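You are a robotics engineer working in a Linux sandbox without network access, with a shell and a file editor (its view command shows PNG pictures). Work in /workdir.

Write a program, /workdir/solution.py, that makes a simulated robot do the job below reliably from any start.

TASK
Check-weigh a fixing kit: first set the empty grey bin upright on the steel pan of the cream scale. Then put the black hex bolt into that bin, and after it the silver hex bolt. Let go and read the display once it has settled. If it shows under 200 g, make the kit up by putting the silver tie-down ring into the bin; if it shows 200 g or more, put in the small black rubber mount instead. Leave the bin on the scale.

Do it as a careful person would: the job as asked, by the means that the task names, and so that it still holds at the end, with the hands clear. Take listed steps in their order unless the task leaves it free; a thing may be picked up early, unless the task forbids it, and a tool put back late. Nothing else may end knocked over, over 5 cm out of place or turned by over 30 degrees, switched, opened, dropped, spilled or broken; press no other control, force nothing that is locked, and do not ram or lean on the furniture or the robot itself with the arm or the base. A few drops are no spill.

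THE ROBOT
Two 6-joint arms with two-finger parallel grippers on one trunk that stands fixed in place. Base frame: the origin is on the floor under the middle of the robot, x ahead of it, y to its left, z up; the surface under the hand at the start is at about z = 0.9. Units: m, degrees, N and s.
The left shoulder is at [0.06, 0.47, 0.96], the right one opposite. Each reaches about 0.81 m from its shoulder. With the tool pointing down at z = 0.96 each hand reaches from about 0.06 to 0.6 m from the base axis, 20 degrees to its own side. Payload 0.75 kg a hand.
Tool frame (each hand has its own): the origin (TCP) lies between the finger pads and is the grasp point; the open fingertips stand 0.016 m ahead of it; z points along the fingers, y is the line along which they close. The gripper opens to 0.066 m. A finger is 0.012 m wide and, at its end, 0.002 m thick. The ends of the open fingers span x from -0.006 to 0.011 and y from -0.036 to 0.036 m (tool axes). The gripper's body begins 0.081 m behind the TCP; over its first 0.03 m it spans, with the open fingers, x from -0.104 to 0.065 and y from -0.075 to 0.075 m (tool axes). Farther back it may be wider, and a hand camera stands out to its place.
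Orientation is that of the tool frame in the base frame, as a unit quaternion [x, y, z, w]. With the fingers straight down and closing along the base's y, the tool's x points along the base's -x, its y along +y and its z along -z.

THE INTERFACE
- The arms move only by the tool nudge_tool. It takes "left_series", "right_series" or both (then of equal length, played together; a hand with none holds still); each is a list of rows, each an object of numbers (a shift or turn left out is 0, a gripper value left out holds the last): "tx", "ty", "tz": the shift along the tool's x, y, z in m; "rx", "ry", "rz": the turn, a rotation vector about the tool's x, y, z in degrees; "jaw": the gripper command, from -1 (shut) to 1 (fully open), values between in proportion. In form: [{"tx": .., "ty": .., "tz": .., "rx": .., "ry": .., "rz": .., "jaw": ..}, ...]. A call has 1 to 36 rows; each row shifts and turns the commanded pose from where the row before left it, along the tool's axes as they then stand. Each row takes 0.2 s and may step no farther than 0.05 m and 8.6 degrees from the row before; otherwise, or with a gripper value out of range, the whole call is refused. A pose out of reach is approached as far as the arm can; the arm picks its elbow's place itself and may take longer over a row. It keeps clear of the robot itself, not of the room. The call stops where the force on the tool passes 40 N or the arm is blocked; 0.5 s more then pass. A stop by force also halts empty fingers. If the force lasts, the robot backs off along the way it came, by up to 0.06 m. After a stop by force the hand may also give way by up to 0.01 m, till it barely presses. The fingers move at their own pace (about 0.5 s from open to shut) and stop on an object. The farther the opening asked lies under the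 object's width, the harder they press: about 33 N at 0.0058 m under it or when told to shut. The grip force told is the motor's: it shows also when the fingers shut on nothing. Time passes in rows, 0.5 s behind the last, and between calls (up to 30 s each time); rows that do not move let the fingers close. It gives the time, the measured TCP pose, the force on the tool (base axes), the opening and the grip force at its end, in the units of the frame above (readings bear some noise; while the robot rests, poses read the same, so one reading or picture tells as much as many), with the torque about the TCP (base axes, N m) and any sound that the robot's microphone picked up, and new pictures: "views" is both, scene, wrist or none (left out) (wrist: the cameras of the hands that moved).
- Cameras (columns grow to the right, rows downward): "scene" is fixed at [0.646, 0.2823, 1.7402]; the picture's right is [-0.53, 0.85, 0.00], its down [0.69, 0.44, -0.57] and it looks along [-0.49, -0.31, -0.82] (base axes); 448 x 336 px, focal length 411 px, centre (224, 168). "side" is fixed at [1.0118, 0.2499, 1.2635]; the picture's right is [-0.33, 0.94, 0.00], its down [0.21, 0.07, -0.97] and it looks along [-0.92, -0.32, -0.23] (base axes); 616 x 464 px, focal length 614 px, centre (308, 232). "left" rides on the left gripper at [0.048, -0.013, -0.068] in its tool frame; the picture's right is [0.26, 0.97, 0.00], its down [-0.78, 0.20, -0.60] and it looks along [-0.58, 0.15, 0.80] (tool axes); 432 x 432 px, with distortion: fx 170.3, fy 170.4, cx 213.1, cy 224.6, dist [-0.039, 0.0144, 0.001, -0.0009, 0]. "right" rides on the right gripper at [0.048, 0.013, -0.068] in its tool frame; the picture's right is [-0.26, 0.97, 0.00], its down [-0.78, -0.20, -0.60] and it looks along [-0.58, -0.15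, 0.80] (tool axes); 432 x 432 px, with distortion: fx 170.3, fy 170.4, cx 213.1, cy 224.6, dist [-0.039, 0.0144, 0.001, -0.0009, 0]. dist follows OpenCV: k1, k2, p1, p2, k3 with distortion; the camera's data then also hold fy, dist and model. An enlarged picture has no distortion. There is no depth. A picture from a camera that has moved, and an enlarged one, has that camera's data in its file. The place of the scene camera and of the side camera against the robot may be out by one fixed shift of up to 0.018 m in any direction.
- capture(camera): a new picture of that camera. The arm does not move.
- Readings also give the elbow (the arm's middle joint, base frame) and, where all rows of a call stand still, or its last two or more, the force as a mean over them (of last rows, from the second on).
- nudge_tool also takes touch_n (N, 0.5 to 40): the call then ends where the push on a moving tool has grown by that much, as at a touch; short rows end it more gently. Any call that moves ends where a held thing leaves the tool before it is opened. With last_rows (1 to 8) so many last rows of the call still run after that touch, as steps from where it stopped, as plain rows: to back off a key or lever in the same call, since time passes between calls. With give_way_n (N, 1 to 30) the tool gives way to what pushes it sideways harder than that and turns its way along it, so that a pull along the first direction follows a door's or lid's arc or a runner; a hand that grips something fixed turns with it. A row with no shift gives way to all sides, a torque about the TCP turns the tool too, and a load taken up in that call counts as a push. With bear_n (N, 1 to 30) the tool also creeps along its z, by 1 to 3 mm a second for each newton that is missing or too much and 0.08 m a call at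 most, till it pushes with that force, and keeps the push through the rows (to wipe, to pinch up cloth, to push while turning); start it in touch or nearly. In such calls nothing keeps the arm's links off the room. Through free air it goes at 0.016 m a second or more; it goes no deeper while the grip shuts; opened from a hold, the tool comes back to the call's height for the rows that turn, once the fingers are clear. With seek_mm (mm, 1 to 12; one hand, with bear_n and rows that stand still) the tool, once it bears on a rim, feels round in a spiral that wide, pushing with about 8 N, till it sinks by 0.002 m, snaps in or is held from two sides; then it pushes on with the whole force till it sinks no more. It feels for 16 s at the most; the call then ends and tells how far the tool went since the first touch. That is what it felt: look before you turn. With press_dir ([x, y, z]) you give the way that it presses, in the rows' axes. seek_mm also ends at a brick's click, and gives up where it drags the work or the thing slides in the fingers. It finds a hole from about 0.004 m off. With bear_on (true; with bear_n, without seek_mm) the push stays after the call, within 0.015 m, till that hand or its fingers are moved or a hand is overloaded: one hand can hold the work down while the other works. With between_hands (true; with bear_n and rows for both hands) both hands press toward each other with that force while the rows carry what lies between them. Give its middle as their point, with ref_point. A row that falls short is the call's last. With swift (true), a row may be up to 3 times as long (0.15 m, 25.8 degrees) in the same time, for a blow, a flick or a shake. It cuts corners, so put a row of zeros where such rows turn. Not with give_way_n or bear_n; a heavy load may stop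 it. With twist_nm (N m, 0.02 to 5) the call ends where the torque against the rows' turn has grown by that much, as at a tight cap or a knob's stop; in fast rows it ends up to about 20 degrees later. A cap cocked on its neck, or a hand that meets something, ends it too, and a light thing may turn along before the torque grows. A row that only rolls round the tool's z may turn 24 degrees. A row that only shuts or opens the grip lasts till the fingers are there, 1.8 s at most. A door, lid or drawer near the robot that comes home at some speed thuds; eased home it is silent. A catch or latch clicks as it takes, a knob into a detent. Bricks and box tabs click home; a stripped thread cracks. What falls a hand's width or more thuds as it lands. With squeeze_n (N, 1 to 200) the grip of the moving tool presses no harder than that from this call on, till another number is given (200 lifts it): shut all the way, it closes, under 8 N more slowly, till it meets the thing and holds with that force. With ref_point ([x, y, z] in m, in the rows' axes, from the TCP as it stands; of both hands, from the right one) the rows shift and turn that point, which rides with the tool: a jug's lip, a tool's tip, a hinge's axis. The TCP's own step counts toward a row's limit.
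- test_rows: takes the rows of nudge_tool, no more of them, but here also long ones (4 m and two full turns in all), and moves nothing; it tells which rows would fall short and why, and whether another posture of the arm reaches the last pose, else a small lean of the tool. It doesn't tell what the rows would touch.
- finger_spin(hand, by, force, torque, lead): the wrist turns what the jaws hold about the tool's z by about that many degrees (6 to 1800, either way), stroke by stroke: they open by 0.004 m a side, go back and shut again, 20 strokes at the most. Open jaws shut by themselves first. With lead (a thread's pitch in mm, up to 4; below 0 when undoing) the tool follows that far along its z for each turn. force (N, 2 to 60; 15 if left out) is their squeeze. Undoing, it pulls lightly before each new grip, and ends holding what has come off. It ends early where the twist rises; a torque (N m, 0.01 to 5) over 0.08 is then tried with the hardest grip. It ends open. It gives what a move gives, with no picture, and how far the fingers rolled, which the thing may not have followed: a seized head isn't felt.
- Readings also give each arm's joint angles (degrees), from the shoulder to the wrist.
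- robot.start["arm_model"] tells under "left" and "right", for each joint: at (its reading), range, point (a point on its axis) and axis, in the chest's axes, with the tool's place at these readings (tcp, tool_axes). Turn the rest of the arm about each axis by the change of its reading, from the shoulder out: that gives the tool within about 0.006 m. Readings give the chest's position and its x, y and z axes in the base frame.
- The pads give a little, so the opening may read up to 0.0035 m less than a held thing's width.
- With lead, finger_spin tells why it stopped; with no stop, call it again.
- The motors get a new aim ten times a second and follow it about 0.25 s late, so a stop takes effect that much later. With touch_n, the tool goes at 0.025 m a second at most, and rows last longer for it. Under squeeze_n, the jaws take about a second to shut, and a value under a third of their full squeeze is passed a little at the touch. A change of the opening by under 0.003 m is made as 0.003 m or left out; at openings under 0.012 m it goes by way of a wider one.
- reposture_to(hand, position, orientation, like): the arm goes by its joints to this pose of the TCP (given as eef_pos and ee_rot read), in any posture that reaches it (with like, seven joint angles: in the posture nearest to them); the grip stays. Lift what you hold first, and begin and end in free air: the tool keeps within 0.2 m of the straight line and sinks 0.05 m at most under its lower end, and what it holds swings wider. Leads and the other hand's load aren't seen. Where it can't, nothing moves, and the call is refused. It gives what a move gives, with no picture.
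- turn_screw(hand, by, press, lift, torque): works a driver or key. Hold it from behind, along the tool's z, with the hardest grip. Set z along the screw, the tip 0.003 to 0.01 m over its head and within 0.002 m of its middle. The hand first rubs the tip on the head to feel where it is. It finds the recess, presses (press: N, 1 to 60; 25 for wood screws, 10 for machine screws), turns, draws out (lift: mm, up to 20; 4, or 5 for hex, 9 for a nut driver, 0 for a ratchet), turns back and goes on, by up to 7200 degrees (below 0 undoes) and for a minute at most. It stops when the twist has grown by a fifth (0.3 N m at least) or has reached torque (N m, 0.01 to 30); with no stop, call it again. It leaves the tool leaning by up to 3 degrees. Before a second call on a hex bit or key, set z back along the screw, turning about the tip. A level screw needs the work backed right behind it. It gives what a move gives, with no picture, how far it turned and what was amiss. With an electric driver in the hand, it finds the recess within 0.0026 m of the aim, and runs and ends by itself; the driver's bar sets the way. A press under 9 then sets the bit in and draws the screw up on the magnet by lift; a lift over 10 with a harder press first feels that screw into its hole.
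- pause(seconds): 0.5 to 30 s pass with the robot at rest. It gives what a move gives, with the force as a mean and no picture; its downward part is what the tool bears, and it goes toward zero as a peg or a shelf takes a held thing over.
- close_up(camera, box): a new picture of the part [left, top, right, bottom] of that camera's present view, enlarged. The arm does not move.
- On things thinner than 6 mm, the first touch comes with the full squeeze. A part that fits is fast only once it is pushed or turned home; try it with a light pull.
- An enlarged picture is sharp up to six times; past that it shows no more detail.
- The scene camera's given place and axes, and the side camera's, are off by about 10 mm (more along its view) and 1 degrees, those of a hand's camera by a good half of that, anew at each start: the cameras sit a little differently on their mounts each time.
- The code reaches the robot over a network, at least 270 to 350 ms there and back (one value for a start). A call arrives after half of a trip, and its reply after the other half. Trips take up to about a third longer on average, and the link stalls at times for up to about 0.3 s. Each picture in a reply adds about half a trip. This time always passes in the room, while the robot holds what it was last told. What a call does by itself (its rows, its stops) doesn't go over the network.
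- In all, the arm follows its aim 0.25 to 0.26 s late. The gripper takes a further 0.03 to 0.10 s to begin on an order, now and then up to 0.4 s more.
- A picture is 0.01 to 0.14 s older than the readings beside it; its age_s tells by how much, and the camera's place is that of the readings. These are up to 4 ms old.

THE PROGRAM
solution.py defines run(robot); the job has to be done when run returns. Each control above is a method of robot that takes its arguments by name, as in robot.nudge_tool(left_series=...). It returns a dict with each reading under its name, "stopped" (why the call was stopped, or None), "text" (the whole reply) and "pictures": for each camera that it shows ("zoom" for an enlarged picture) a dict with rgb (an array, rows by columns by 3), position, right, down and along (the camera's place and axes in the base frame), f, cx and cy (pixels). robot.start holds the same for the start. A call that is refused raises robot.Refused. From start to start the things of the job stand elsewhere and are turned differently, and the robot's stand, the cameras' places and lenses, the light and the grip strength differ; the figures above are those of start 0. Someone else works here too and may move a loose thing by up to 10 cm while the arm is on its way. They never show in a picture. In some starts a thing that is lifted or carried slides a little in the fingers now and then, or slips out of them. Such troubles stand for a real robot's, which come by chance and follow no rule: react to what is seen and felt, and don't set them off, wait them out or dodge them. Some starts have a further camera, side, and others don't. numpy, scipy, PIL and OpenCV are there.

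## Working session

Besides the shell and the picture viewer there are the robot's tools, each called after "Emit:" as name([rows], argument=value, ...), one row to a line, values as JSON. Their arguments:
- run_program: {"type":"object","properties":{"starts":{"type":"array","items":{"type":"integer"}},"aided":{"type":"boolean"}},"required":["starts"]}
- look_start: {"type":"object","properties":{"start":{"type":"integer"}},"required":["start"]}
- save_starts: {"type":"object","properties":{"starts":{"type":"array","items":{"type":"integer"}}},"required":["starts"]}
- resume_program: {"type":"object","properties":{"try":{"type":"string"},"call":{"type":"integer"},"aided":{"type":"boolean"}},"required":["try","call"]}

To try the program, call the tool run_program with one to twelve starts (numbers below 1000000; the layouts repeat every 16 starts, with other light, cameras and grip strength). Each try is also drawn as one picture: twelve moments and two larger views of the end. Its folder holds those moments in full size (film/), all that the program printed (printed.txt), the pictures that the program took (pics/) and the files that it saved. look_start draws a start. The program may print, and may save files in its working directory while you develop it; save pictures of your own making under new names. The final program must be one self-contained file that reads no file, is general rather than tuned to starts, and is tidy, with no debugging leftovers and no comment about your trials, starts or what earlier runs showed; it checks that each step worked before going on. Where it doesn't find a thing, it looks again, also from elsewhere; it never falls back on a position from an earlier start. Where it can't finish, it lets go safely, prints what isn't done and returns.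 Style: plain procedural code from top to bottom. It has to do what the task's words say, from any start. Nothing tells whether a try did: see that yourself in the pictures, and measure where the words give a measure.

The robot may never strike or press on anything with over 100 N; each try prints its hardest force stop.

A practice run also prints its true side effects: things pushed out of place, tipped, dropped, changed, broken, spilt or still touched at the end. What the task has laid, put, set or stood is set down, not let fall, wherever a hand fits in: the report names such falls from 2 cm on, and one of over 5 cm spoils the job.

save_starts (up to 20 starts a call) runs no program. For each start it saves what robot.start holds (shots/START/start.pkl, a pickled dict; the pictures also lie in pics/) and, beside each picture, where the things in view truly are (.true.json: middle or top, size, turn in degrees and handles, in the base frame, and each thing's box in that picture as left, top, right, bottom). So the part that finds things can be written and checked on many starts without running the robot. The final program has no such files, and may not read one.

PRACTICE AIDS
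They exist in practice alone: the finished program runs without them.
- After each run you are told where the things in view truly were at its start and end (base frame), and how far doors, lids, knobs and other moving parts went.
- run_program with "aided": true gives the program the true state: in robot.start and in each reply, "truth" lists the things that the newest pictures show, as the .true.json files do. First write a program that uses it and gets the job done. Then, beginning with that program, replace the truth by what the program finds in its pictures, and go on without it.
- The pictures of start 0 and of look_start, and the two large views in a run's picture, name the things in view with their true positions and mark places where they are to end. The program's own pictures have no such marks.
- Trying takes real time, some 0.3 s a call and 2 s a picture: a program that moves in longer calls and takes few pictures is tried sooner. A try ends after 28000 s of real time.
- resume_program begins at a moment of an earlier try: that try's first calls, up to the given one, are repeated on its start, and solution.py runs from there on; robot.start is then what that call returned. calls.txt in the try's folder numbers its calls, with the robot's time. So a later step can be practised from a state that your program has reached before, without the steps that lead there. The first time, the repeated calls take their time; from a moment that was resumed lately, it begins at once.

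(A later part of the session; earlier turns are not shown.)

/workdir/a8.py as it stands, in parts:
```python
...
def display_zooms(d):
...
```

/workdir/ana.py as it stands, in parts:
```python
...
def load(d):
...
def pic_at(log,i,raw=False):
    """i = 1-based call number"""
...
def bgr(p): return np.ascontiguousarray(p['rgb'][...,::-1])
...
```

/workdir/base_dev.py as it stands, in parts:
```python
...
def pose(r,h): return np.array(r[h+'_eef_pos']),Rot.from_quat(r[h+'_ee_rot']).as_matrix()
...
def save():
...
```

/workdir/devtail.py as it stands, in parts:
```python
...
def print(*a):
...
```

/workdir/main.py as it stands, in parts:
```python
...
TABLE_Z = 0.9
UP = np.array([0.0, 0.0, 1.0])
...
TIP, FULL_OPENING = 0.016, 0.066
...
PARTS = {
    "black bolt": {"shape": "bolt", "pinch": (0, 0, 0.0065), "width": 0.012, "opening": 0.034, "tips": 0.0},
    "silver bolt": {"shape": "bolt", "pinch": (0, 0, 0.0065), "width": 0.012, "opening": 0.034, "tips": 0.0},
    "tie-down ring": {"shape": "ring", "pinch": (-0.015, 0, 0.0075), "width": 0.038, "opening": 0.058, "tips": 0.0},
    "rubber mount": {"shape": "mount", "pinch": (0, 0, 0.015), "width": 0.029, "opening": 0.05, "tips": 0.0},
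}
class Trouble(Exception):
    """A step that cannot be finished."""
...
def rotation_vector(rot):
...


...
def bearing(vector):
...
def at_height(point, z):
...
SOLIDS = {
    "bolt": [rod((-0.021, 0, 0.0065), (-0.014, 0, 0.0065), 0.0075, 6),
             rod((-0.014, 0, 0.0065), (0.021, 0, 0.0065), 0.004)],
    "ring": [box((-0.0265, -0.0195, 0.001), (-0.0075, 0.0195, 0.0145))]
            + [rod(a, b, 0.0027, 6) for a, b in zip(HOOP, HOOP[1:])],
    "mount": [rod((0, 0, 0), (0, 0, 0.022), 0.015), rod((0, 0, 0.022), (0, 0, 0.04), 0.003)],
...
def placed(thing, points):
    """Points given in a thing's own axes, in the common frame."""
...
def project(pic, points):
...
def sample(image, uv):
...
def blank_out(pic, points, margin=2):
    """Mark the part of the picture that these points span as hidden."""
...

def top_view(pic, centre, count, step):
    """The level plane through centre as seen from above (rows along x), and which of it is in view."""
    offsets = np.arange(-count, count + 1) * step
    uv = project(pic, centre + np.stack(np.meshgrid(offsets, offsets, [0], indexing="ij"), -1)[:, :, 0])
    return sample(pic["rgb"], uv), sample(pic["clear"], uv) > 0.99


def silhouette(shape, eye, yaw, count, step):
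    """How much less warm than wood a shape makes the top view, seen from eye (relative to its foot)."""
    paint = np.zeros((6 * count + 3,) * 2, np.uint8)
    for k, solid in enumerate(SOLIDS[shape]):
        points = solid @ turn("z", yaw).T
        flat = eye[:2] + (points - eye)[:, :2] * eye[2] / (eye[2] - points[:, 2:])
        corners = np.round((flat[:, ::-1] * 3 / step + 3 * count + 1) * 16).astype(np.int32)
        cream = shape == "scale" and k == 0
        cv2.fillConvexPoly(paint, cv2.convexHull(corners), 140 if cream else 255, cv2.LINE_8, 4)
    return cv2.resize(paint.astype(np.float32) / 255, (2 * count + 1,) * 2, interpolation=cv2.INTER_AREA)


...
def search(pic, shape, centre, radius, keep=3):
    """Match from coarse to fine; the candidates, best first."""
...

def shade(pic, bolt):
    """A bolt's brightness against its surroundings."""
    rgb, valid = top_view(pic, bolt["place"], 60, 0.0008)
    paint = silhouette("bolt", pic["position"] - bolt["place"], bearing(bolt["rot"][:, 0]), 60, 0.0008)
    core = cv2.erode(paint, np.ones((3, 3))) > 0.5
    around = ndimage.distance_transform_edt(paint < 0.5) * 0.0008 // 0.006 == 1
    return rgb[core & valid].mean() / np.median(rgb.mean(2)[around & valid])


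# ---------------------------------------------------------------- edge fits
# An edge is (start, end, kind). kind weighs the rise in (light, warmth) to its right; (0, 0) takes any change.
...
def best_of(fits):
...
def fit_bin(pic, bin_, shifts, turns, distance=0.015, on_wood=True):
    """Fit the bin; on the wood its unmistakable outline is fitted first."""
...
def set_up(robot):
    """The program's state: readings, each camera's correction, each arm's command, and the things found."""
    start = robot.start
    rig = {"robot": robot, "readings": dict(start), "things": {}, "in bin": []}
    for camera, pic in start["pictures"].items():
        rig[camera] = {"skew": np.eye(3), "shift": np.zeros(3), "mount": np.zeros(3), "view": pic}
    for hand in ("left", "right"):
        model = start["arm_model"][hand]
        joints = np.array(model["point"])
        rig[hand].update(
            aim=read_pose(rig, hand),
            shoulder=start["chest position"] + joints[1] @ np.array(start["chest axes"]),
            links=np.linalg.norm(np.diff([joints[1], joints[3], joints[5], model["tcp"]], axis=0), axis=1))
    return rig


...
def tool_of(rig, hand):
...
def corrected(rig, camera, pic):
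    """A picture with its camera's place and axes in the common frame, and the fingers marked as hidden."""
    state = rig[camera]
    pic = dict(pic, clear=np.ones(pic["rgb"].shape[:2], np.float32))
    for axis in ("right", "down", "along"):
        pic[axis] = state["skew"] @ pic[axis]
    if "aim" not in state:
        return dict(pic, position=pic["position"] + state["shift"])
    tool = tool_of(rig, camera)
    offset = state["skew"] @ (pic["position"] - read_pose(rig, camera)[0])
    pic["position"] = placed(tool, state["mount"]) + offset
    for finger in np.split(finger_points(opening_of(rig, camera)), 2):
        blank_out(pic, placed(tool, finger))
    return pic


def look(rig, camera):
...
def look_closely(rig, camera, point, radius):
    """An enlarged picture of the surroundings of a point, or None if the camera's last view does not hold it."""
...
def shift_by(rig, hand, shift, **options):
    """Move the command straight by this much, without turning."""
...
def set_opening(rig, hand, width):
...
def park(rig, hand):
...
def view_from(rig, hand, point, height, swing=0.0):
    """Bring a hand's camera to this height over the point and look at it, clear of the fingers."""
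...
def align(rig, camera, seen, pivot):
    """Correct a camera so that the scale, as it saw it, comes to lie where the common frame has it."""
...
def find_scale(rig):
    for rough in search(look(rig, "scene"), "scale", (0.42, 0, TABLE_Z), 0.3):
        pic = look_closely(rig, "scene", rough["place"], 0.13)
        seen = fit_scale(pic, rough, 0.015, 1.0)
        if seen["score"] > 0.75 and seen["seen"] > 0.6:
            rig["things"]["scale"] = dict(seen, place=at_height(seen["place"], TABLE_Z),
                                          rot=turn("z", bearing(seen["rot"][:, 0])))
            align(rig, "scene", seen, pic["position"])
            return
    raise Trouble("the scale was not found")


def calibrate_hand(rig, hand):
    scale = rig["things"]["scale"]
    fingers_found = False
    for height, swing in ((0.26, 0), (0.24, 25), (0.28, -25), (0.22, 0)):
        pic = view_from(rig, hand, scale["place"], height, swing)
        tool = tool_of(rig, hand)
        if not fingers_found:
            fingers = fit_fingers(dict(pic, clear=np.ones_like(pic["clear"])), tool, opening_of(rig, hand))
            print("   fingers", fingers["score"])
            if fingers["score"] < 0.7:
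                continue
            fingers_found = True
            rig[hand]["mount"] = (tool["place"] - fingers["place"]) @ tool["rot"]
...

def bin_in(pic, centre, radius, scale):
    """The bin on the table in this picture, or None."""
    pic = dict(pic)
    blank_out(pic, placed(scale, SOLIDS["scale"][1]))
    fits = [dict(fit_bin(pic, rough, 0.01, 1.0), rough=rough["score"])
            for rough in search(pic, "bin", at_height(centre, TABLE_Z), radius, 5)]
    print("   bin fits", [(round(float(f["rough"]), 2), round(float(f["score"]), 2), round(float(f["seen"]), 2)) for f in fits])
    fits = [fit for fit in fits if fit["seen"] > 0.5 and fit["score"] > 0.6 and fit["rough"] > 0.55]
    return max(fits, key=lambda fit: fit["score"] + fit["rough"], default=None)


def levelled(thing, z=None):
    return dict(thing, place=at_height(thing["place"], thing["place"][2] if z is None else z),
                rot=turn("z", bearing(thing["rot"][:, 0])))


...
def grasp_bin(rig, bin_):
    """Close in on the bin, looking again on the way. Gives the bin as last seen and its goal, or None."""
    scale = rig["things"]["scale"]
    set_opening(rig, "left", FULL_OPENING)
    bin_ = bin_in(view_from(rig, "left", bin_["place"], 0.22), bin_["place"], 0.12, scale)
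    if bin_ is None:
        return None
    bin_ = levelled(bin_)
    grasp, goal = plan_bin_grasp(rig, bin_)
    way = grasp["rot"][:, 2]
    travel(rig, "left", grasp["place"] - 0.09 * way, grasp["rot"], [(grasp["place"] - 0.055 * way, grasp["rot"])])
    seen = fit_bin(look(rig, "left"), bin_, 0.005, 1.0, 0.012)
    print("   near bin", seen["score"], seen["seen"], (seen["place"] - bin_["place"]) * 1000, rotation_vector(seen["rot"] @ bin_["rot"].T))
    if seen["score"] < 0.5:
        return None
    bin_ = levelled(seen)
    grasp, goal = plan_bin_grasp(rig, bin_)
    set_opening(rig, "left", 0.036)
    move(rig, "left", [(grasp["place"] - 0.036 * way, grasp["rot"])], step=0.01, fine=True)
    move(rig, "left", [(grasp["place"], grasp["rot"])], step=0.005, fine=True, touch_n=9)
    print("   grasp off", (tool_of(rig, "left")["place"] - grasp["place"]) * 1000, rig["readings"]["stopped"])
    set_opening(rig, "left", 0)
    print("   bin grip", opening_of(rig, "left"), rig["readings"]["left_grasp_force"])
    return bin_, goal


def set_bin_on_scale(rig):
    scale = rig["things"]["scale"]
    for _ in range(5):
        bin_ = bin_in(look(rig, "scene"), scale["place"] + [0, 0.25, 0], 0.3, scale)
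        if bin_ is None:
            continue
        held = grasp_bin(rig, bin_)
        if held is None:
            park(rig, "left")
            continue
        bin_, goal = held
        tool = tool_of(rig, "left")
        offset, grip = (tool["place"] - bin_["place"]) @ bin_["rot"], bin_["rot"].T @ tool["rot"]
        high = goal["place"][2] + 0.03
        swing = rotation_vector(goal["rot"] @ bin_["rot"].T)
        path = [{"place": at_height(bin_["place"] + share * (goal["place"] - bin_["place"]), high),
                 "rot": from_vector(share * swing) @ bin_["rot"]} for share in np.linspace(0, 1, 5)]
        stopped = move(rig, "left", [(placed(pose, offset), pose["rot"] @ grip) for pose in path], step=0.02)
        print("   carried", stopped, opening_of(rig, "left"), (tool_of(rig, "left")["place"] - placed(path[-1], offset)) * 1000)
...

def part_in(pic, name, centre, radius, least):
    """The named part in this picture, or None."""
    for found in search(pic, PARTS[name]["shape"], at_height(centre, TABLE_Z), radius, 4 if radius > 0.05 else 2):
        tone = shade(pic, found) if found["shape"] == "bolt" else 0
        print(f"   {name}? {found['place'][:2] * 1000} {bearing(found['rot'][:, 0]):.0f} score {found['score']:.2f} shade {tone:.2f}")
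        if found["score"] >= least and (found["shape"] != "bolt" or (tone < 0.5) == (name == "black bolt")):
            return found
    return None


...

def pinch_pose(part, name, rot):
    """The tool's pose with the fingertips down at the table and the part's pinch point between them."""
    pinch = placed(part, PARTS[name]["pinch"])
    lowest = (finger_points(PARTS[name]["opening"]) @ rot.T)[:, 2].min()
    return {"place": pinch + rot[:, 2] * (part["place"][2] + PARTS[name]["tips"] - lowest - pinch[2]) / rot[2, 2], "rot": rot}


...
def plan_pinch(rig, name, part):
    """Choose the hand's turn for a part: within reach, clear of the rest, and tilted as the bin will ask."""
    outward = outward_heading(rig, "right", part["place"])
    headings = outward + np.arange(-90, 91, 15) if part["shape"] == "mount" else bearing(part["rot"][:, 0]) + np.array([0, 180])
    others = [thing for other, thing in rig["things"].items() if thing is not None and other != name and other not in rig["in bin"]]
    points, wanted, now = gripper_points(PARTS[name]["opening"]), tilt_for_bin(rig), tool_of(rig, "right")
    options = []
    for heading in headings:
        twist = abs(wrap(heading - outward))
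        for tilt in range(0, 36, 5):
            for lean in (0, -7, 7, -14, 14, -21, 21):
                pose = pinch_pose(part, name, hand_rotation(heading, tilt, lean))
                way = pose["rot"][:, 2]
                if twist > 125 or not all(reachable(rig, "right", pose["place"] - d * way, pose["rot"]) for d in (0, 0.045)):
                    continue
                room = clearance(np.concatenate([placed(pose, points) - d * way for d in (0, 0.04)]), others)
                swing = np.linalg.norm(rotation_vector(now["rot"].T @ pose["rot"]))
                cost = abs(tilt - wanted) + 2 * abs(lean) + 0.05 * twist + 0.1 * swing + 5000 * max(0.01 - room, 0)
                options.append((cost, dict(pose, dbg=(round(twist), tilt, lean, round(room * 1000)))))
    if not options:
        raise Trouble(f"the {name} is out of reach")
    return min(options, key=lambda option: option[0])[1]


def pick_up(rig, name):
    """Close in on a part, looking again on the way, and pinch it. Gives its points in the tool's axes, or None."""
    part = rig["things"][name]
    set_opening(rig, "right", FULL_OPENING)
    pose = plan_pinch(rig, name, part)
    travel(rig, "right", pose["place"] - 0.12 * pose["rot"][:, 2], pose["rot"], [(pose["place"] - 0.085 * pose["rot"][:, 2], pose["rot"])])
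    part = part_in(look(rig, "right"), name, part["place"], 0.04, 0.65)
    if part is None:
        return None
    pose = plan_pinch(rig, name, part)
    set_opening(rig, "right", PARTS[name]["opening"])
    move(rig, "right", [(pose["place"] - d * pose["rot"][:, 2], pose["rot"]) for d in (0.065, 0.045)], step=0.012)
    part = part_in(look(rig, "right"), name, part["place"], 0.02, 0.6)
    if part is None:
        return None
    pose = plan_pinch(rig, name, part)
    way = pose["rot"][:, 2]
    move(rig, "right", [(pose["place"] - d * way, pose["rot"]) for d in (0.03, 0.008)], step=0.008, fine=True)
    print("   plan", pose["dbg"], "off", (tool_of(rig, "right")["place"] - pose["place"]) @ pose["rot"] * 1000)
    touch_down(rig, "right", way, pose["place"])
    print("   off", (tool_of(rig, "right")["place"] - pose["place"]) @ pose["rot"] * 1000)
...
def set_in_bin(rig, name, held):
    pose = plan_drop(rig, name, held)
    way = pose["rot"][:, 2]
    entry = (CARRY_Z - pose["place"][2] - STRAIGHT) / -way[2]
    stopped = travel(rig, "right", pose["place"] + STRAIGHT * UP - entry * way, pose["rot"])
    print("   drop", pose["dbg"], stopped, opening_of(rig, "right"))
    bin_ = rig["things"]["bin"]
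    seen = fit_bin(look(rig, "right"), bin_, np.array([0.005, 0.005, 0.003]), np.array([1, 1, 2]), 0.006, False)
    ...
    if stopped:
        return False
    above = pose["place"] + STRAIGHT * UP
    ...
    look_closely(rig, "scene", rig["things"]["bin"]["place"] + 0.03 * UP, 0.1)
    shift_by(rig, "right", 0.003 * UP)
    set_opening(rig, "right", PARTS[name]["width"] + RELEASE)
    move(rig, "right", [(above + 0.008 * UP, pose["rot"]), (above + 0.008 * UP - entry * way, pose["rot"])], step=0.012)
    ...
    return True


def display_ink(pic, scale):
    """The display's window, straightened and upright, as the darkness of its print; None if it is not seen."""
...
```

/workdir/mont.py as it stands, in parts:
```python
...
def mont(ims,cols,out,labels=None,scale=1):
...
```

```bash
cd /workdir && for s in 0 1 4; do echo == $s; grep -v '?' runs/008_start$s/out.txt | cut -c1-170; done; tail -5 runs/008_start3/out.txt; grep 'ring?' runs/008_start1/out.txt | tail -12
```

```text
== 0
[4]    scene: shift [-5.8  5.2 -6.6] skew [-0.4 -0.4  0. ] mount [0. 0. 0.] 1.00 1.00
[6]    fingers 0.9714285714285714
[6]    scale [0.99, 0.99, 0.99, 0.99, 0.99, 0.46, 0.99, 0.96, 0.99]
[6]    right: shift [ 2.4 12.4 -3.9] skew [-0.1  1.6  0. ] mount [-0.7  1.8 -6.1] 0.99 1.00
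[9]    fingers 0.8857142857142857
[9]    scale [0.46, 1.0, 0.46, 1.0, 1.0, 0.57, 0.46, 1.0, 0.46]
[9]    left: shift [  1.7  12.6 -11.6] skew [ 0.3  1.2 -0.8] mount [-11.3  -3.8  -7.6] 1.00 0.95
[10]    bin fits [(0.92, 0.82, 1.0), (0.52, 0.35, 0.72), (0.42, 0.2, 1.0), (0.41, 0.23, 1.0), (0.38, 0.25, 0.41)]
[13]    bin fits [(0.9, 0.95, 1.0)]
[15]    near bin 0.8833333333333333 0.7058823529411765 [ 1.4  2.4 -2. ] [ 2.   1.  -0.1]
[18]    grasp off [-0.8 -0.3 -1.1] None
[19]    bin grip 0.0022 32.4
[20]    carried None 0.0022 [-0.7  1.8  1. ]
[26]    touch left 4.8/6.1 2.1/5.6 -1.4/7.4 -4.3/12.1
[26]    set off [ 0.6 -0.7 -4.3]
[34]    on pan [0.78, 0.58, 0.57, 0.62, 0.6, 0.53, 0.55, 0.33, 0.44] 1.0 [-0.8  0.3 -1.5] [-1.6  1.5  0.1]
[35]    window 1.0 1.0 [0.4 0.3 0.7]
[35] black bolt
[44]    plan (22, 15, 0, 36) off [-0.6  0.8 -7.7]
[49]    touch right 7.7/5.7 4.3/5.6 1.6/5.2 -2.1/6.2 -2.6/10.0 -2.6/14.4
[49]    off [-0.3  0.1  2.6]
[52]    width 0.0128 0.0126 None
[53]    drop (83, 15, -18, array([-20.,  28.]), 9, 11, 2) None 0.0126
[54]    hover 0.9387755102040817 0.588 [ 0.6  2.  -1. ] [-0.4  1.4  0.2]
[56]    off None [0.8 0.7 0.6]
[57]    off None [0.2 0.8 8. ]
[63]    touch right 8.0/5.9 5.1/5.4 2.3/6.0 -1.0/5.2 -3.8/7.2 -4.1/10.5 -4.3/13.2
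[70]    on pan [0.72, 0.57, 0.59, 0.56, 0.54, 0.48, 0.49, 0.32, 0.42] 0.9572953736654805 [-3.9  0.8 -0.5] [1.5 1.7 0.9]
[71]    window 1.0 1.0 [0.6 0.8 0.3]
[71] silver bolt
[80]    plan (38, 15, 0, 38) off [-0.5 -0.4 -7.5]
[84]    touch right 7.5/5.6 3.8/6.0 0.7/6.0 -1.5/6.7 -3.3/12.1
[84]    off [-1.1 -0.6  3.3]
[87]    width 0.0124 0.0123 None
[88]    drop (83, 15, 0, array([ 0., 20.]), 10, 7, 0) None 0.0123
[89]    hover 0.9539473684210527 0.608 [ 1.9  1.6 -1.6] [-0.6  0.9 -0.5]
[91]    off None [ 0.5  1.4 -0.7]
[92]    off None [-0.2  0.   5.3]
[96]    touch right 5.3/6.1 3.4/5.4 0.9/6.2 -1.3/6.6 -2.9/11.8
[103]    on pan [0.73, 0.58, 0.63, 0.71, 0.6, 0.57, 0.48, 0.37, 0.46] 0.9882352941176471 [-4.3  1.9 -1.2] [ 0.3  1.4 -0.4]
[104]    window 1.0 1.0 [0.6 0.6 0.3]
[104] tie-down ring
[113]    plan (2, 15, 0, 38) off [-0.8 -0.7 -8.4]
[118]    touch right 8.4/6.5 4.4/5.8 1.7/6.7 -1.1/6.7 -3.3/10.2 -3.3/16.7
[118]    off [-1.1 -1.5  3.3]
[121]    width 0.0382 0.0382 None
[122]    drop (16, 20, 0, array([-20.,  -4.]), 11, 6, 4) None 0.0382
[123]    hover 0.7772511848341233 0.8274509803921568 [ 0.9  0.9 -1.3] [-0.3  2.  -0.3]
[125]    off None [ 1.9 -1.7  0.9]
[126]    off None [2.8 0.5 8.3]
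[128]    touch right 8.3/7.0 5.1/10.7 4.2/13.5
[135]    on pan [0.76, 0.64, 0.56, 0.67, 0.59, 0.5, 0.48, 0.35, 0.36] 0.9803921568627451 [ 0.5  0.9 -2. ] [-0.8  1.4 -0.4]
[136]    window 1.0 1.0 [0.6 0.9 0.2]
== 1
[4]    scene: shift [-5.2 -3.3 -5.7] skew [ 0.3 -0.5 -0. ] mount [0. 0. 0.] 1.00 1.00
[6]    fingers 0.9571428571428572
[6]    scale [0.98, 0.98, 0.98, 0.98, 0.98, 0.98, 0.88, 0.9, 0.98]
[6]    right: shift [ 2.  11.  -2.2] skew [0.4 0.6 2.5] mount [-4.4  1.5 -6.2] 0.98 1.00
[9]    fingers 1.0
[9]    scale [1.0, 1.0, 0.57, 1.0, 0.87, 0.56, 1.0, 1.0, 0.46]
[9]    left: shift [ 0.5  5.4 -7.1] skew [-1.1  1.6  0.4] mount [ 2.1 -1.4 -5.2] 1.00 1.00
[10]    bin fits [(0.87, 0.84, 0.96), (0.51, 0.33, 0.74), (0.44, 0.3, 1.0), (0.38, 0.31, 0.42), (0.24, 0.49, 0.43)]
[13]    bin fits [(0.8, 0.93, 1.0)]
[15]    near bin 0.10101010101010101 0.7764705882352941 [0.1 1.5 2. ] [ 0.4 -0.1 -1. ]
[17]    bin fits [(0.88, 0.86, 0.59), (0.51, 0.33, 0.67), (0.44, 0.27, 0.58), (0.4, 0.26, 1.0), (0.38, 0.39, 0.49)]
[20]    bin fits [(0.85, 0.9, 1.0), (0.54, 0.41, 0.74)]
[22]    near bin 0.9346733668341709 0.7803921568627451 [0.5 1.8 0.1] [ 1.1  1.5 -0.3]
[25]    grasp off [ 1.3 -1.2  1. ] None
[26]    bin grip 0.0023 20.9
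[27]    carried None 0.0023 [-0.6  1.6  0.6]
[32]    touch left 5.5/5.3 2.5/6.8 1.3/14.2
[32]    set off [ 0.6 -0.7  1.3]
[40]    on pan [0.78, 0.64, 0.52, 0.57, 0.62, 0.38, 0.51, 0.35, 0.36] 0.9893238434163701 [ 2.  -2.3 -1.5] [-2.3  1.7  0.9]
[41]    window 1.0 1.0 [0.9 0.7 0.2]
[41] black bolt
[50]    plan (20, 15, 0, 35) off [-1.3  0.4 -7.3]
[54]    touch right 7.3/5.9 3.8/6.3 1.1/6.8 -1.8/7.0 -2.5/14.4
[54]    off [-2.   0.4  2.5]
[57]    width 0.0113 0.0113 None
[58]    drop (75, 5, -18, array([-20.,  32.]), 9, 13, 5) None 0.011
[59]    hover 0.5074626865671642 0.536 [1.2 3.4 6.7] [ 5.6 -0.3  0. ]
[61]    off None [0.2 1.6 0.7]
[62]    off None [-0.1  0.4  3.7]
[67]    touch right 3.7/5.1 1.2/6.4 -1.3/5.8 -4.3/5.9 -4.8/10.5 -5.3/15.3
[74]    on pan [0.87, 0.61, 0.5, 0.6, 0.64, 0.43, 0.52, 0.42, 0.35] 0.9372549019607843 [-2.7  2.  -1.7] [-0.8  1.4  0. ]
[75]    window 1.0 1.0 [1.7 1.2 0. ]
[75] silver bolt
[84]    plan (21, 15, 0, 41) off [ 0.1 -1.1 -6.7]
[88]    touch right 6.7/5.7 3.9/6.1 0.3/6.4 -2.5/6.7 -2.6/12.9
[88]    off [ 0.  -1.1  2.6]
[91]    width 0.0128 0.0128 None
[92]    drop (83, 15, 0, array([ 0., 20.]), 10, 7, 0) None 0.0128
[93]    hover 0.9387755102040817 0.588 [ 0.4 -0.2 -1.1] [-1.7  1.2 -0. ]
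[95]    off None [0.6 0.4 0.1]
[96]    off None [0.6 0.3 8.4]
[101]    touch right 8.4/6.1 5.6/6.3 2.3/5.7 -2.3/6.1 -2.9/11.6 -3.1/16.4
[108]    on pan [0.88, 0.65, 0.53, 0.71, 0.54, 0.45, 0.6, 0.3, 0.33] 0.9490196078431372 [-5.7  0.6 -1.3] [-1.1  1.7 -0.1]
[109]    window 1.0 1.0 [1.4 1.3 0.1]
[109] tie-down ring
[139] Not done: the tie-down ring could not be put into the bin
== 4
[4]    scene: shift [ 0.2 13.   5.1] skew [-1.2  0.  -0. ] mount [0. 0. 0.] 1.00 1.00
[6]    fingers 0.9571428571428572
[6]    scale [0.99, 0.99, 0.99, 0.99, 0.99, 0.99, 0.99, 0.99, 0.99]
[6]    right: shift [-4.5 17.3 -4.9] skew [ 0.3 -2.  -0.1] mount [  3.1  -1.6 -10. ] 0.99 1.00
[9]    fingers 0.9714285714285714
[9]    scale [0.99, 0.99, 0.99, 0.99, 0.99, 0.99, 0.99, 0.99, 0.54]
[9]    left: shift [-1.5  5.  -6.5] skew [ 0.4 -0.9 -1.2] mount [-7.2 -1.7 -0.9] 0.99 0.94
[10]    bin fits [(0.88, 0.79, 1.0), (0.84, 0.75, 1.0), (0.68, 0.59, 1.0), (0.41, 0.53, 1.0), (0.38, 0.22, 1.0)]
[13]    bin fits [(0.85, 0.89, 0.85)]
[15]    near bin 0.9098712446351931 0.8291814946619217 [-1.4  1.7 -5. ] [-0.9  0.7  0.5]
[18]    grasp off [ 0.8 -0.5 -0.6] None
[19]    bin grip 0.0022 32.7
[20]    carried None 0.0022 [ 0.4  3.5 -8. ]
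[28]    touch left 7.5/5.7 4.1/6.0 3.3/6.3 -1.3/5.8 -2.0/8.7 -3.0/14.8
[28]    set off [-0.  -1.7 -3. ]
[36]    on pan [0.97, 0.97, 0.57, 0.72, 0.6, 0.56, 0.54, 0.44, 0.37] 0.9608540925266904 [-3.6 -3.9 -0.4] [-0.8  0.9  0. ]
[37]    window 1.0 1.0 [ 0.5  1.6 -1.2]
[37] black bolt
[46]    plan (61, 20, 0, 45) off [ 0.9  1.  -8. ]
[51]    touch right 8.0/5.2 4.8/4.7 1.6/6.3 -1.0/5.7 -3.8/7.9 -4.0/13.8
[51]    off [0.9 1.3 4. ]
[54]    width 0.0132 0.013 None
[55]    drop (76, 15, 0, array([  0., -16.]), 11, 7, 1) None 0.0129
[56]    hover 1.0 0.616 [1.3 2.4 0.1] [-0.5  0.3  0.3]
[58]    off None [0.9 0.1 0.4]
[59]    off None [-0.8  0.9  4.5]
[62]    touch right 4.5/6.4 2.1/6.2 -0.8/6.7 -1.7/16.5
[69]    on pan [0.95, 0.77, 0.59, 0.69, 0.62, 0.51, 0.64, 0.38, 0.51] 0.9110320284697508 [-2.2  0.2 -0.4] [-1.1  0.9 -0.1]
[70]    window 1.0 1.0 [ 0.6  1.5 -1. ]
[70] silver bolt
[79]    plan (28, 20, 0, 94) off [ 1.   0.3 -6.9]
[84]    touch right 6.9/5.1 3.1/6.0 0.4/5.4 -3.3/5.2 -5.5/5.9 -5.6/11.2
[84]    off [0.8 0.3 5.6]
[87]    width 0.0102 0.0102 None
[88]    drop (24, 15, 18, array([-12.,  32.]), 9, 9, 2) None 0.0102
[89]    hover 0.9714285714285714 0.6862745098039216 [0.7 2.  0.4] [-1.1  1.6  0.5]
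[91]    off None [ 0.8 -0.1 -0.6]
[92]    off None [-0.6  0.6  7.5]
[97]    touch right 7.5/5.8 4.1/5.3 2.6/6.9 -2.0/7.1 -3.9/5.5 -4.6/14.2
[104]    on pan [0.94, 0.84, 0.57, 0.65, 0.63, 0.49, 0.57, 0.5, 0.35] 0.9359430604982206 [ 1.5 -4.  -0.4] [-1.4  0.9  0.1]
[105]    window 1.0 1.0 [ 0.6  1.3 -0.7]
[105] tie-down ring
[114]    plan (76, 15, 0, 29) off [-0.2  0.6 -7.6]
[119]    touch right 7.6/5.8 4.1/6.9 0.8/5.8 -1.1/6.5 -2.8/11.0 -2.9/18.0
[119]    off [-0.6  1.5  2.9]
[122]    width 0.0384 0.0384 None
[123]    drop (24, 20, 0, array([4., 4.]), 9, 4, 4) None 0.0384
[124]    hover 0.7192118226600985 0.796078431372549 [ 0.9  1.9 -1.4] [-0.1  1.2 -0.1]
[126]    off None [ 0.5  0.5 -0. ]
[127]    off None [0.4 0.8 8.2]
[132]    touch right 8.2/10.1 7.1/9.6 4.2/10.7 3.3/12.4 1.8/15.6 0.9/16.4
[139]    on pan [0.93, 0.83, 0.59, 0.66, 0.55, 0.53, 0.61, 0.38, 0.27] 0.9359430604982206 [-0.3 -0.7 -0.4] [-1.6  0.9 -0.1]
[140]    window 1.0 1.0 [ 0.9  1.5 -1.1]
[9]    scale [0.98, 0.84, 0.98, 0.84, 0.84, 0.84, 0.98, 0.98, 0.98]
[9]    left: shift [21.2  0.3 -4.8] skew [-1.4 -0.7  1.3] mount [ -0.1  -3.9 -11.4] 0.98 1.00
[10]    bin fits [(0.87, 0.78, 0.91), (0.71, 0.63, 1.0), (0.71, 0.58, 1.0), (0.39, 0.26, 1.0), (0.25, 0.38, 1.0)]
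[13]    bin fits [(0.84, 0.7, 1.0)]
[13] Not done: the bin is out of reach
[43]    tie-down ring? [ 354.6 -331.3] -9 score 0.63 shade 0.00
[77]    tie-down ring? [ 354.6 -331.3] -9 score 0.63 shade 0.00
[111]    tie-down ring? [ 354.6 -331.3] -9 score 0.63 shade 0.00
[114]    tie-down ring? [ 346.3 -339.6] -129 score 0.64 shade 0.00
[117]    tie-down ring? [ 354.6 -330.6] -9 score 0.63 shade 0.00
[120]    tie-down ring? [ 346.3 -339.6] -129 score 0.64 shade 0.00
[123]    tie-down ring? [ 354.6 -331.3] -9 score 0.63 shade 0.00
[126]    tie-down ring? [ 346.3 -339.6] -129 score 0.64 shade 0.00
[129]    tie-down ring? [ 354.6 -331.3] -9 score 0.63 shade 0.00
[132]    tie-down ring? [ 346.3 -338.8] -128 score 0.64 shade 0.00
[135]    tie-down ring? [ 354.6 -331.3] -9 score 0.63 shade 0.00
[138]    tie-down ring? [ 346.3 -339.6] -128 score 0.64 shade 0.00
```

```bash
cd /workdir && python3 - <<'EOF'
from ana import *
ims=[]
for d,ii in (('runs/008_start1',(111,114)),('runs/008_start3',(10,13)),('runs/008_start4',(10,39))):
    st,log=load(d)
    ims+=[bgr(pic_at(log,i,1)) for i in ii]
mont(ims,3,'tmp/m.png')
EOF
```

```text
(no output)
```

View /workdir/tmp/m.png

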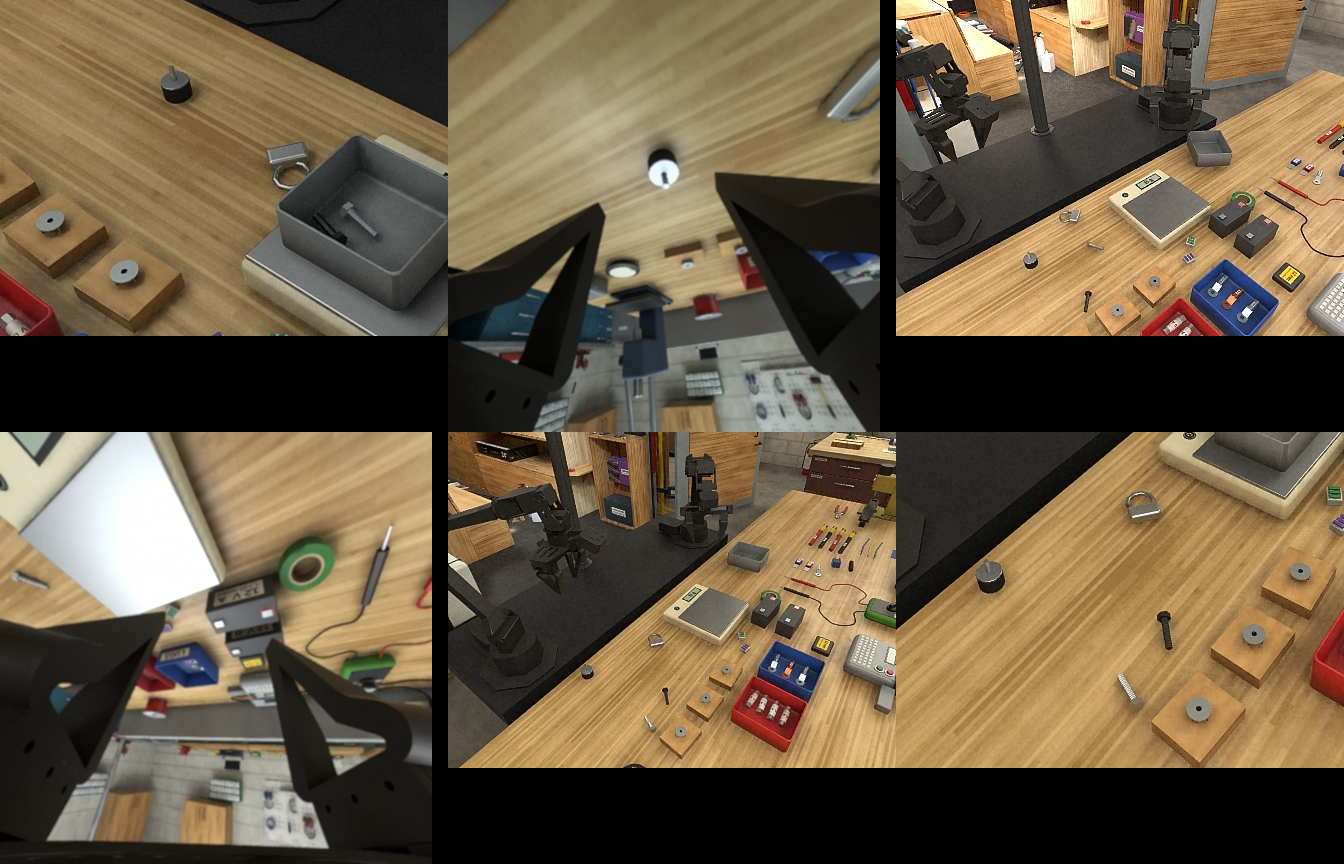

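```bash
cd /workdir && python3 - <<'EOF'
s=open('main.py').read()
def rep(a,b):
    global s
    assert s.count(a)==1,(s.count(a),a)
    s=s.replace(a,b)
def between(a,b,new):
    global s
    i=s.index(a); j=s.index(b,i) if b else len(s)
    s=s[:i]+new+s[j:]
between('def top_view','def silhouette','''def top_view(pic, centre, count, step):
    """The level plane through centre as seen from above (rows along x), and which of it is table in view."""
    offsets = np.arange(-count, count + 1) * step
    points = centre + np.stack(np.meshgrid(offsets, offsets, [0], indexing="ij"), -1)[:, :, 0]
    uv = project(pic, points)
    normal, edge = pic["table"]
    return sample(pic["rgb"], uv), (sample(pic["clear"], uv) > 0.99) & (points @ normal > edge)


''')
between('def shade','# ---------------------------------------------------------------- edge fits','''def colours(pic, thing):
    """The colours inside a thing's outline, in units of the brightness around it."""
    step = 0.003 if thing["shape"] == "bin" else 0.0008
    rgb, valid = top_view(pic, thing["place"], 80, step)
    paint = silhouette(thing["shape"], pic["position"] - thing["place"], bearing(thing["rot"][:, 0]), 80, step)
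    core = cv2.erode(paint, np.ones((3, 3))) > 0.5
    around = ndimage.distance_transform_edt(paint < 0.5) // 8 == 1
    if not (core & valid).any() or not (around & valid).any():
        return np.zeros((1, 3))
    return rgb[core & valid] / max(np.percentile(rgb.mean(2)[around & valid], 60), 1)


''')
rep('''"things": {}, "in bin": []}''','''"things": {}, "in bin": [], "table": (UP, 0.0)}''')
rep('''pic = dict(pic, clear=np.ones(pic["rgb"].shape[:2], np.float32))''','''pic = dict(pic, clear=np.ones(pic["rgb"].shape[:2], np.float32), table=rig["table"])''')
rep('''            align(rig, "scene", seen, pic["position"])
            return
    raise Trouble("the scale was not found")
''','''            align(rig, "scene", seen, pic["position"])
            find_table_edge(rig)
            return
    raise Trouble("the scale was not found")


def find_table_edge(rig):
    """Note where the wood ends on the robot's side of the scale, which stands square to that edge."""
    scale = rig["things"]["scale"]
    pic = corrected(rig, "scene", rig["scene"]["view"])
    xs, ys = np.mgrid[-0.14:-0.4:-0.002, -0.3:0.3:0.01]
    rgb = sample(pic["rgb"], project(pic, placed(scale, np.dstack([xs, ys, 0 * xs]))))
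    warmth = np.median(rgb[..., 0] - rgb[..., 2], 1)
    wood = xs[warmth > 0.5 * np.percentile(warmth, 95), 0]
    rig["table"] = (scale["rot"][:, 0], scale["place"] @ scale["rot"][:, 0] + wood.min() + 0.004)
    print("   table edge", wood.min())
''')
between('def bin_in','def levelled','''def without_scale(rig, pic):
    """The picture with the scale hidden, and the bin too if it stands on it."""
    pic = dict(pic)
    blank_out(pic, placed(rig["things"]["scale"], np.concatenate(SOLIDS["scale"])))
    if "bin" in rig["things"]:
        blank_out(pic, placed(rig["things"]["bin"], SOLIDS["bin"][0]), 4)
    return pic


def bin_in(rig, pic, centre, radius):
    """The grey bin on the table in this picture, or None."""
    pic = without_scale(rig, pic)
    fits = []
    for rough in search(pic, "bin", at_height(centre, TABLE_Z), radius, 5):
        inside = colours(pic, rough)
        grey = np.mean((np.ptp(inside, axis=1) < 0.2) & (0.3 < inside.mean(1)) & (inside.mean(1) < 1.3))
        fit = fit_bin(pic, rough, 0.01, 1.0)
        print(f"   bin? {rough['place'][:2] * 1000} rough {rough['score']:.2f} grey {grey:.2f} light {np.median(inside):.2f} fit {fit['score']:.2f} seen {fit['seen']:.2f}")
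        if rough["score"] > 0.6 and grey > 0.7 and fit["seen"] > 0.5 and fit["score"] > 0.6:
            fits.append(dict(fit, score=fit["score"] + rough["score"]))
    return best_of(fits) if fits else None


''')
between('def part_in','def pinch_pose','''def parts_in(rig, pic, centre, radius):
    """The parts on the table in this picture, by name. Each spot goes to the shape that fits it best."""
    pic = without_scale(rig, pic)
    candidates = [found for shape in ("bolt", "ring", "mount")
                  for found in search(pic, shape, at_height(centre, TABLE_Z), radius, 5 if radius > 0.05 else 2)]
    parts, spots = {}, []
    for found in sorted(candidates, key=lambda thing: -thing["score"]):
        if found["score"] < 0.6 or any(np.linalg.norm(found["place"] - spot) < 0.025 for spot in spots):
            continue
        spots.append(found["place"])
        light = colours(pic, found).mean(1)
        dark = np.mean(light < 0.45)
        print(f"   {found['shape']}? {found['place'][:2] * 1000} {bearing(found['rot'][:, 0]):.0f} score {found['score']:.2f} mean {light.mean():.2f} dark {dark:.2f}")
        if found["shape"] == "bolt":
            parts.setdefault("black bolt" if light.mean() < 0.55 else "silver bolt", found)
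        elif found["shape"] == "ring":
            parts.setdefault("tie-down ring", found)
        elif dark > 0.1:
            parts.setdefault("rubber mount", found)
    return parts


def locate_parts(rig):
    centre = rig["things"]["scale"]["place"] + [-0.02, -0.25, 0]
    parts = parts_in(rig, look_closely(rig, "scene", centre, 0.17), centre, 0.22)
    for name in PARTS:
        if name not in rig["in bin"]:
            rig["things"][name] = parts.get(name)


''')
rep('''part_in(look(rig, "right"), name, part["place"], 0.04, 0.65)''','''parts_in(rig, look(rig, "right"), part["place"], 0.04).get(name)''')
rep('''part_in(look(rig, "right"), name, part["place"], 0.02, 0.6)''','''parts_in(rig, look(rig, "right"), part["place"], 0.02).get(name)''')
rep('''bin_in(view_from(rig, "left", bin_["place"], 0.22), bin_["place"], 0.12, scale)''','''bin_in(rig, view_from(rig, "left", bin_["place"], 0.22), bin_["place"], 0.12)''')
rep('''bin_in(look(rig, "scene"), scale["place"] + [0, 0.25, 0], 0.3, scale)''','''bin_in(rig, look(rig, "scene"), scale["place"] + [0, 0.25, 0], 0.3)''')
rep('''    shift_by(rig, "right", 0.003 * UP)
''','''    shift_by(rig, "right", 0.012 * UP, step=0.006)
    print("   eased", (tool_of(rig, "right")["place"] - pose["place"]) * 1000)
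''')
open('main.py','w').write(s)
EOF
cat >> ana.py <<'EOF'
def fix(rig,log):
    """bring an old logged rig up to date"""
    if 'table' not in rig or rig['table'][1]==0:
        if 'scale' in rig['things']:
            sc=rig['things']['scale']; rig['table']=(sc['rot'][:,0],sc['place']@sc['rot'][:,0]-0.166)
        else: rig['table']=(M.UP,0.0)
    return rig
_load=load
def load(d):
    st,log=_load(d)
    for e in log:
        if 'rig' in e: fix(e['rig'],log)
    return st,log
EOF
cat > a14.py <<'EOF'
from ana import *
for d in sys.argv[1:]:
    st,log=load(d); print(d)
    caps=[i for i,e in enumerate(log,1) if e['call']=='capture' and e['args']['camera']=='scene']
    i=caps[1]; rig=log[i-1]['rig']; rig['scene']['view']=pic_at(log,i,1); M.find_table_edge(rig)
    M.bin_in(rig,pic_at(log,i),rig['things']['scale']['place']+[0,0.25,0],0.3)
    z=[i for i,e in enumerate(log,1) if e['call']=='close_up' and e['args']['camera']=='scene' and 'bin' in e['rig']['things'] and e['args']['box'][2]-e['args']['box'][0]>150 and e['rig']['readings']['right_eef_pos'][2]>1.1]
    if z:
        i=z[0]; rig=log[i-1]['rig']; c=rig['things']['scale']['place']+[-0.02,-0.25,0]
        print(list(M.parts_in(rig,pic_at(log,i),c,0.22)))
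EOF
python3 a14.py runs/008_start{0,1,3,4} runs/007_start2
```

```text
runs/008_start0
   table edge -0.166
   bin? [328.5 241.1] rough 0.93 grey 1.00 light 0.64 fit 0.82 seen 1.00
   bin? [488.5  89.1] rough 0.31 grey 0.44 light 0.67 fit 0.27 seen 0.34
   bin? [296.5  71.1] rough 0.24 grey 0.44 light 0.39 fit 0.30 seen 0.65
   mount? [ 287.5 -318.9] -10 score 0.93 mean 0.68 dark 0.37
   bolt? [ 393.3 -282.9] 66 score 0.88 mean 1.00 dark 0.05
   bolt? [ 441.3 -206.4] 13 score 0.86 mean 0.34 dark 0.83
   ring? [ 302.5 -196.7] -137 score 0.81 mean 0.92 dark 0.01
   mount? [ 543.3 -164.4] -10 score 0.72 mean 1.03 dark 0.06
   mount? [ 543.3 -263.4] -10 score 0.70 mean 1.02 dark 0.08
   mount? [ 544.  -365.4] -10 score 0.69 mean 0.95 dark 0.10
   bolt? [ 546.3 -118.7] 4 score 0.64 mean 0.48 dark 0.45
['rubber mount', 'silver bolt', 'black bolt', 'tie-down ring']
runs/008_start1
   table edge -0.166
   bin? [388.1 194.2] rough 0.90 grey 1.00 light 0.71 fit 0.87 seen 0.91
   bin? [648.1 -81.8] rough 0.64 grey 0.07 light 0.49 fit 0.45 seen 0.45
   bin? [546.1 114.2] rough 0.33 grey 0.60 light 0.66 fit 0.57 seen 0.25
   mount? [ 343.3 -325.3] -10 score 0.91 mean 0.53 dark 0.45
   ring? [ 361.3 -147.6] 51 score 0.88 mean 0.97 dark 0.05
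   bolt? [ 461.8 -276.6] 45 score 0.86 mean 0.89 dark 0.06
   bolt? [ 365.8 -228.6] -165 score 0.82 mean 0.32 dark 0.90
   mount? [ 539.1 -171.6] -10 score 0.67 mean 0.91 dark 0.11
   mount? [ 539.1 -269.1] -10 score 0.61 mean 0.90 dark 0.10
   ring? [ 538.3 -341.1] -92 score 0.60 mean 0.51 dark 0.54
['rubber mount', 'tie-down ring', 'silver bolt', 'black bolt']
runs/008_start3
   table edge -0.168
   bin? [381.4 298.9] rough 0.88 grey 0.99 light 0.61 fit 0.63 seen 1.00
   bin? [745.4 -69.1] rough 0.87 grey 0.12 light 0.43 fit 0.78 seen 0.91
   bin? [643.4 104.9] rough 0.72 grey 0.55 light 0.48 fit 0.58 seen 0.98
   bin? [651.4 450.9] rough 0.27 grey 0.09 light 1.01 fit 0.36 seen 0.68
runs/008_start4
   table edge -0.168
   bin? [401.9 317.3] rough 0.88 grey 0.91 light 0.60 fit 0.79 seen 1.00
   bin? [ 717.9 -114.7] rough 0.84 grey 0.13 light 0.40 fit 0.75 seen 1.00
   bin? [617.9  55.3] rough 0.68 grey 0.43 light 0.53 fit 0.57 seen 0.95
   bin? [593.9 363.3] rough 0.25 grey 0.05 light 1.05 fit 0.39 seen 1.00
   bin? [727.9 431.3] rough 0.24 grey 0.05 light 0.94 fit 0.38 seen 1.00
   mount? [ 302.9 -405.2] -10 score 0.93 mean 0.56 dark 0.37
   bolt? [ 506.2 -345.2] -45 score 0.90 mean 0.33 dark 0.93
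   ring? [ 369.7 -213.9] 141 score 0.81 mean 0.91 dark 0.00
   bolt? [ 515.9 -420.9] 156 score 0.80 mean 1.02 dark 0.00
   bolt? [585.7 -90.2] 96 score 0.68 mean 0.76 dark 0.01
   mount? [ 586.4 -403.7] -10 score 0.68 mean 0.88 dark 0.03
   mount? [ 586.4 -303.2] -10 score 0.66 mean 0.85 dark 0.02
   mount? [ 587.2 -204.2] -10 score 0.65 mean 0.84 dark 0.03
['rubber mount', 'black bolt', 'tie-down ring', 'silver bolt']
runs/007_start2
   table edge -0.168
   bin? [441.7 372.6] rough 0.91 grey 1.00 light 0.72 fit 0.87 seen 1.00
   bin? [607.7 196.6] rough 0.32 grey 0.37 light 0.54 fit 0.37 seen 0.31
   mount? [ 428.9 -168.9] -10 score 0.93 mean 0.51 dark 0.47
   bolt? [496.4 -78.9] -111 score 0.88 mean 0.39 dark 0.66
   bolt? [ 509.9 -231.2] 144 score 0.83 mean 0.92 dark 0.10
   ring? [409.4 -97.7] -124 score 0.78 mean 0.87 dark 0.03
   mount? [620.9  12.6] -10 score 0.70 mean 0.80 dark 0.06
   ring? [572.9  44.8] -152 score 0.68 mean 0.76 dark 0.03
   bolt? [620.9 -60.2] 2 score 0.61 mean 0.45 dark 0.61
   mount? [ 608.9 -104.4] -10 score 0.60 mean 0.80 dark 0.13
['rubber mount', 'black bolt', 'silver bolt', 'tie-down ring']
```

```bash
cd /workdir && python3 - <<'EOF'
s=open('main.py').read()
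def rep(a,b):
    global s
    assert s.count(a)==1,(s.count(a),a)
    s=s.replace(a,b)
def between(a,b,new):
    global s
    i=s.index(a); j=s.index(b,i) if b else len(s)
    s=s[:i]+new+s[j:]
between('def bin_in','def levelled','''def survey(rig, hand, use_scene):
    """Pictures of a hand's side of the table, each with the middle and the radius of the area to search in it."""
    side = 1 if hand == "left" else -1
    centre = rig["things"]["scale"]["place"] + [-0.02, 0.26 * side, 0]
    if use_scene:
        park(rig, hand)
        look(rig, "scene")
        for offset in (0, 0.12, -0.2):
            point = centre + [0, offset * side, 0]
            pic = look_closely(rig, "scene", point, 0.17)
            if pic is not None:
                yield pic, point, 0.22
    set_opening(rig, hand, FULL_OPENING)
    for x, y, swing in ((0, -0.07, 0), (0, 0.09, 0), (0.08, -0.1, 30), (0.08, 0.1, -30), (-0.08, -0.2, 0), (0, 0.24, 0)):
        point = centre + [x, y * side, 0]
        yield view_from(rig, hand, point, 0.22, swing * side), point, 0.15


def bin_in(rig, pic, centre, radius):
    """The grey bin on the table in this picture, or None."""
    pic = without_scale(rig, pic)
    for found in search(pic, "bin", at_height(centre, TABLE_Z), radius, 5):
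        inside = colours(pic, found)
        grey = np.mean((np.ptp(inside, axis=1) < 0.2) & (0.3 < inside.mean(1)) & (inside.mean(1) < 1.3))
        print(f"   bin? {found['place'][:2] * 1000} rough {found['score']:.2f} grey {grey:.2f} light {np.median(inside):.2f}")
        if found["score"] > 0.65 and grey > 0.7:
            return found
    return None


def find_bin(rig, use_scene):
    for pic, centre, radius in survey(rig, "left", use_scene):
        bin_ = bin_in(rig, pic, centre, radius)
        if bin_ is not None:
            return bin_
    return None


''')
rep('''    bin_ = bin_in(rig, view_from(rig, "left", bin_["place"], 0.22), bin_["place"], 0.12)
    if bin_ is None:
        return None
    bin_ = levelled(bin_)
''','''    pic = view_from(rig, "left", bin_["place"], 0.22)
    bin_ = bin_in(rig, pic, bin_["place"], 0.12)
    if bin_ is None:
        return None
    seen = fit_bin(without_scale(rig, pic), bin_, 0.01, 1.0)
    print("   far bin", seen["score"], seen["seen"], (seen["place"] - bin_["place"]) * 1000, rotation_vector(seen["rot"] @ bin_["rot"].T))
    bin_ = levelled(seen if seen["score"] > 0.6 else bin_)
''')
rep('''    for _ in range(5):
        bin_ = bin_in(rig, look(rig, "scene"), scale["place"] + [0, 0.25, 0], 0.3)
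''','''    for attempt in range(6):
        bin_ = find_bin(rig, attempt % 3 < 2)
''')
rep('''        if held is None:
            park(rig, "left")
            continue
''','''        if held is None:
            continue
''')
between('def locate_parts','def pinch_pose','''def find_part(rig, name, use_scene):
    """Search the table for a part, and note the others met on the way."""
    for pic, centre, radius in survey(rig, "right", use_scene):
        parts = parts_in(rig, pic, centre, radius, 0.7)
        rig["things"].update({other: part for other, part in parts.items() if other not in rig["in bin"]})
        if name in parts:
            return parts[name]
    return None


''')
rep('def parts_in(rig, pic, centre, radius):','def parts_in(rig, pic, centre, radius, least=0.6):')
rep('if found["score"] < 0.6 or any(','if found["score"] < least or any(')
rep('''    for _ in range(5):
        park(rig, "right")
        locate_parts(rig)
        if rig["things"][name] is None:
            continue
''','''    for attempt in range(6):
        if find_part(rig, name, attempt % 3 < 2) is None:
            break
''')
rep('if thing is not None and other != name','if other != name')
open('main.py','w').write(s)
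EOF
cat main.py devtail.py > solution.py; python3 -c "import solution"
cat > a15.py <<'EOF'
from a8 import *
import glob,os
M.print=lambda *a:None
ims=[];lab=[]
for d in sys.argv[1:]:
    for i,rig,pic in display_zooms(d):
        ink=M.display_ink(pic,rig['things']['scale'])
        if ink is None: print('none',d,i); continue
        np.save(f'tmp/ink_{d[5:]}_{i:03d}.npy',ink)
        ims.append(np.clip(255-ink*300,0,255).astype(np.uint8)); lab.append(d[14:])
mont(ims,8,'tmp/m.png',lab,scale=1.2)
EOF
```

```text
(no output)
```

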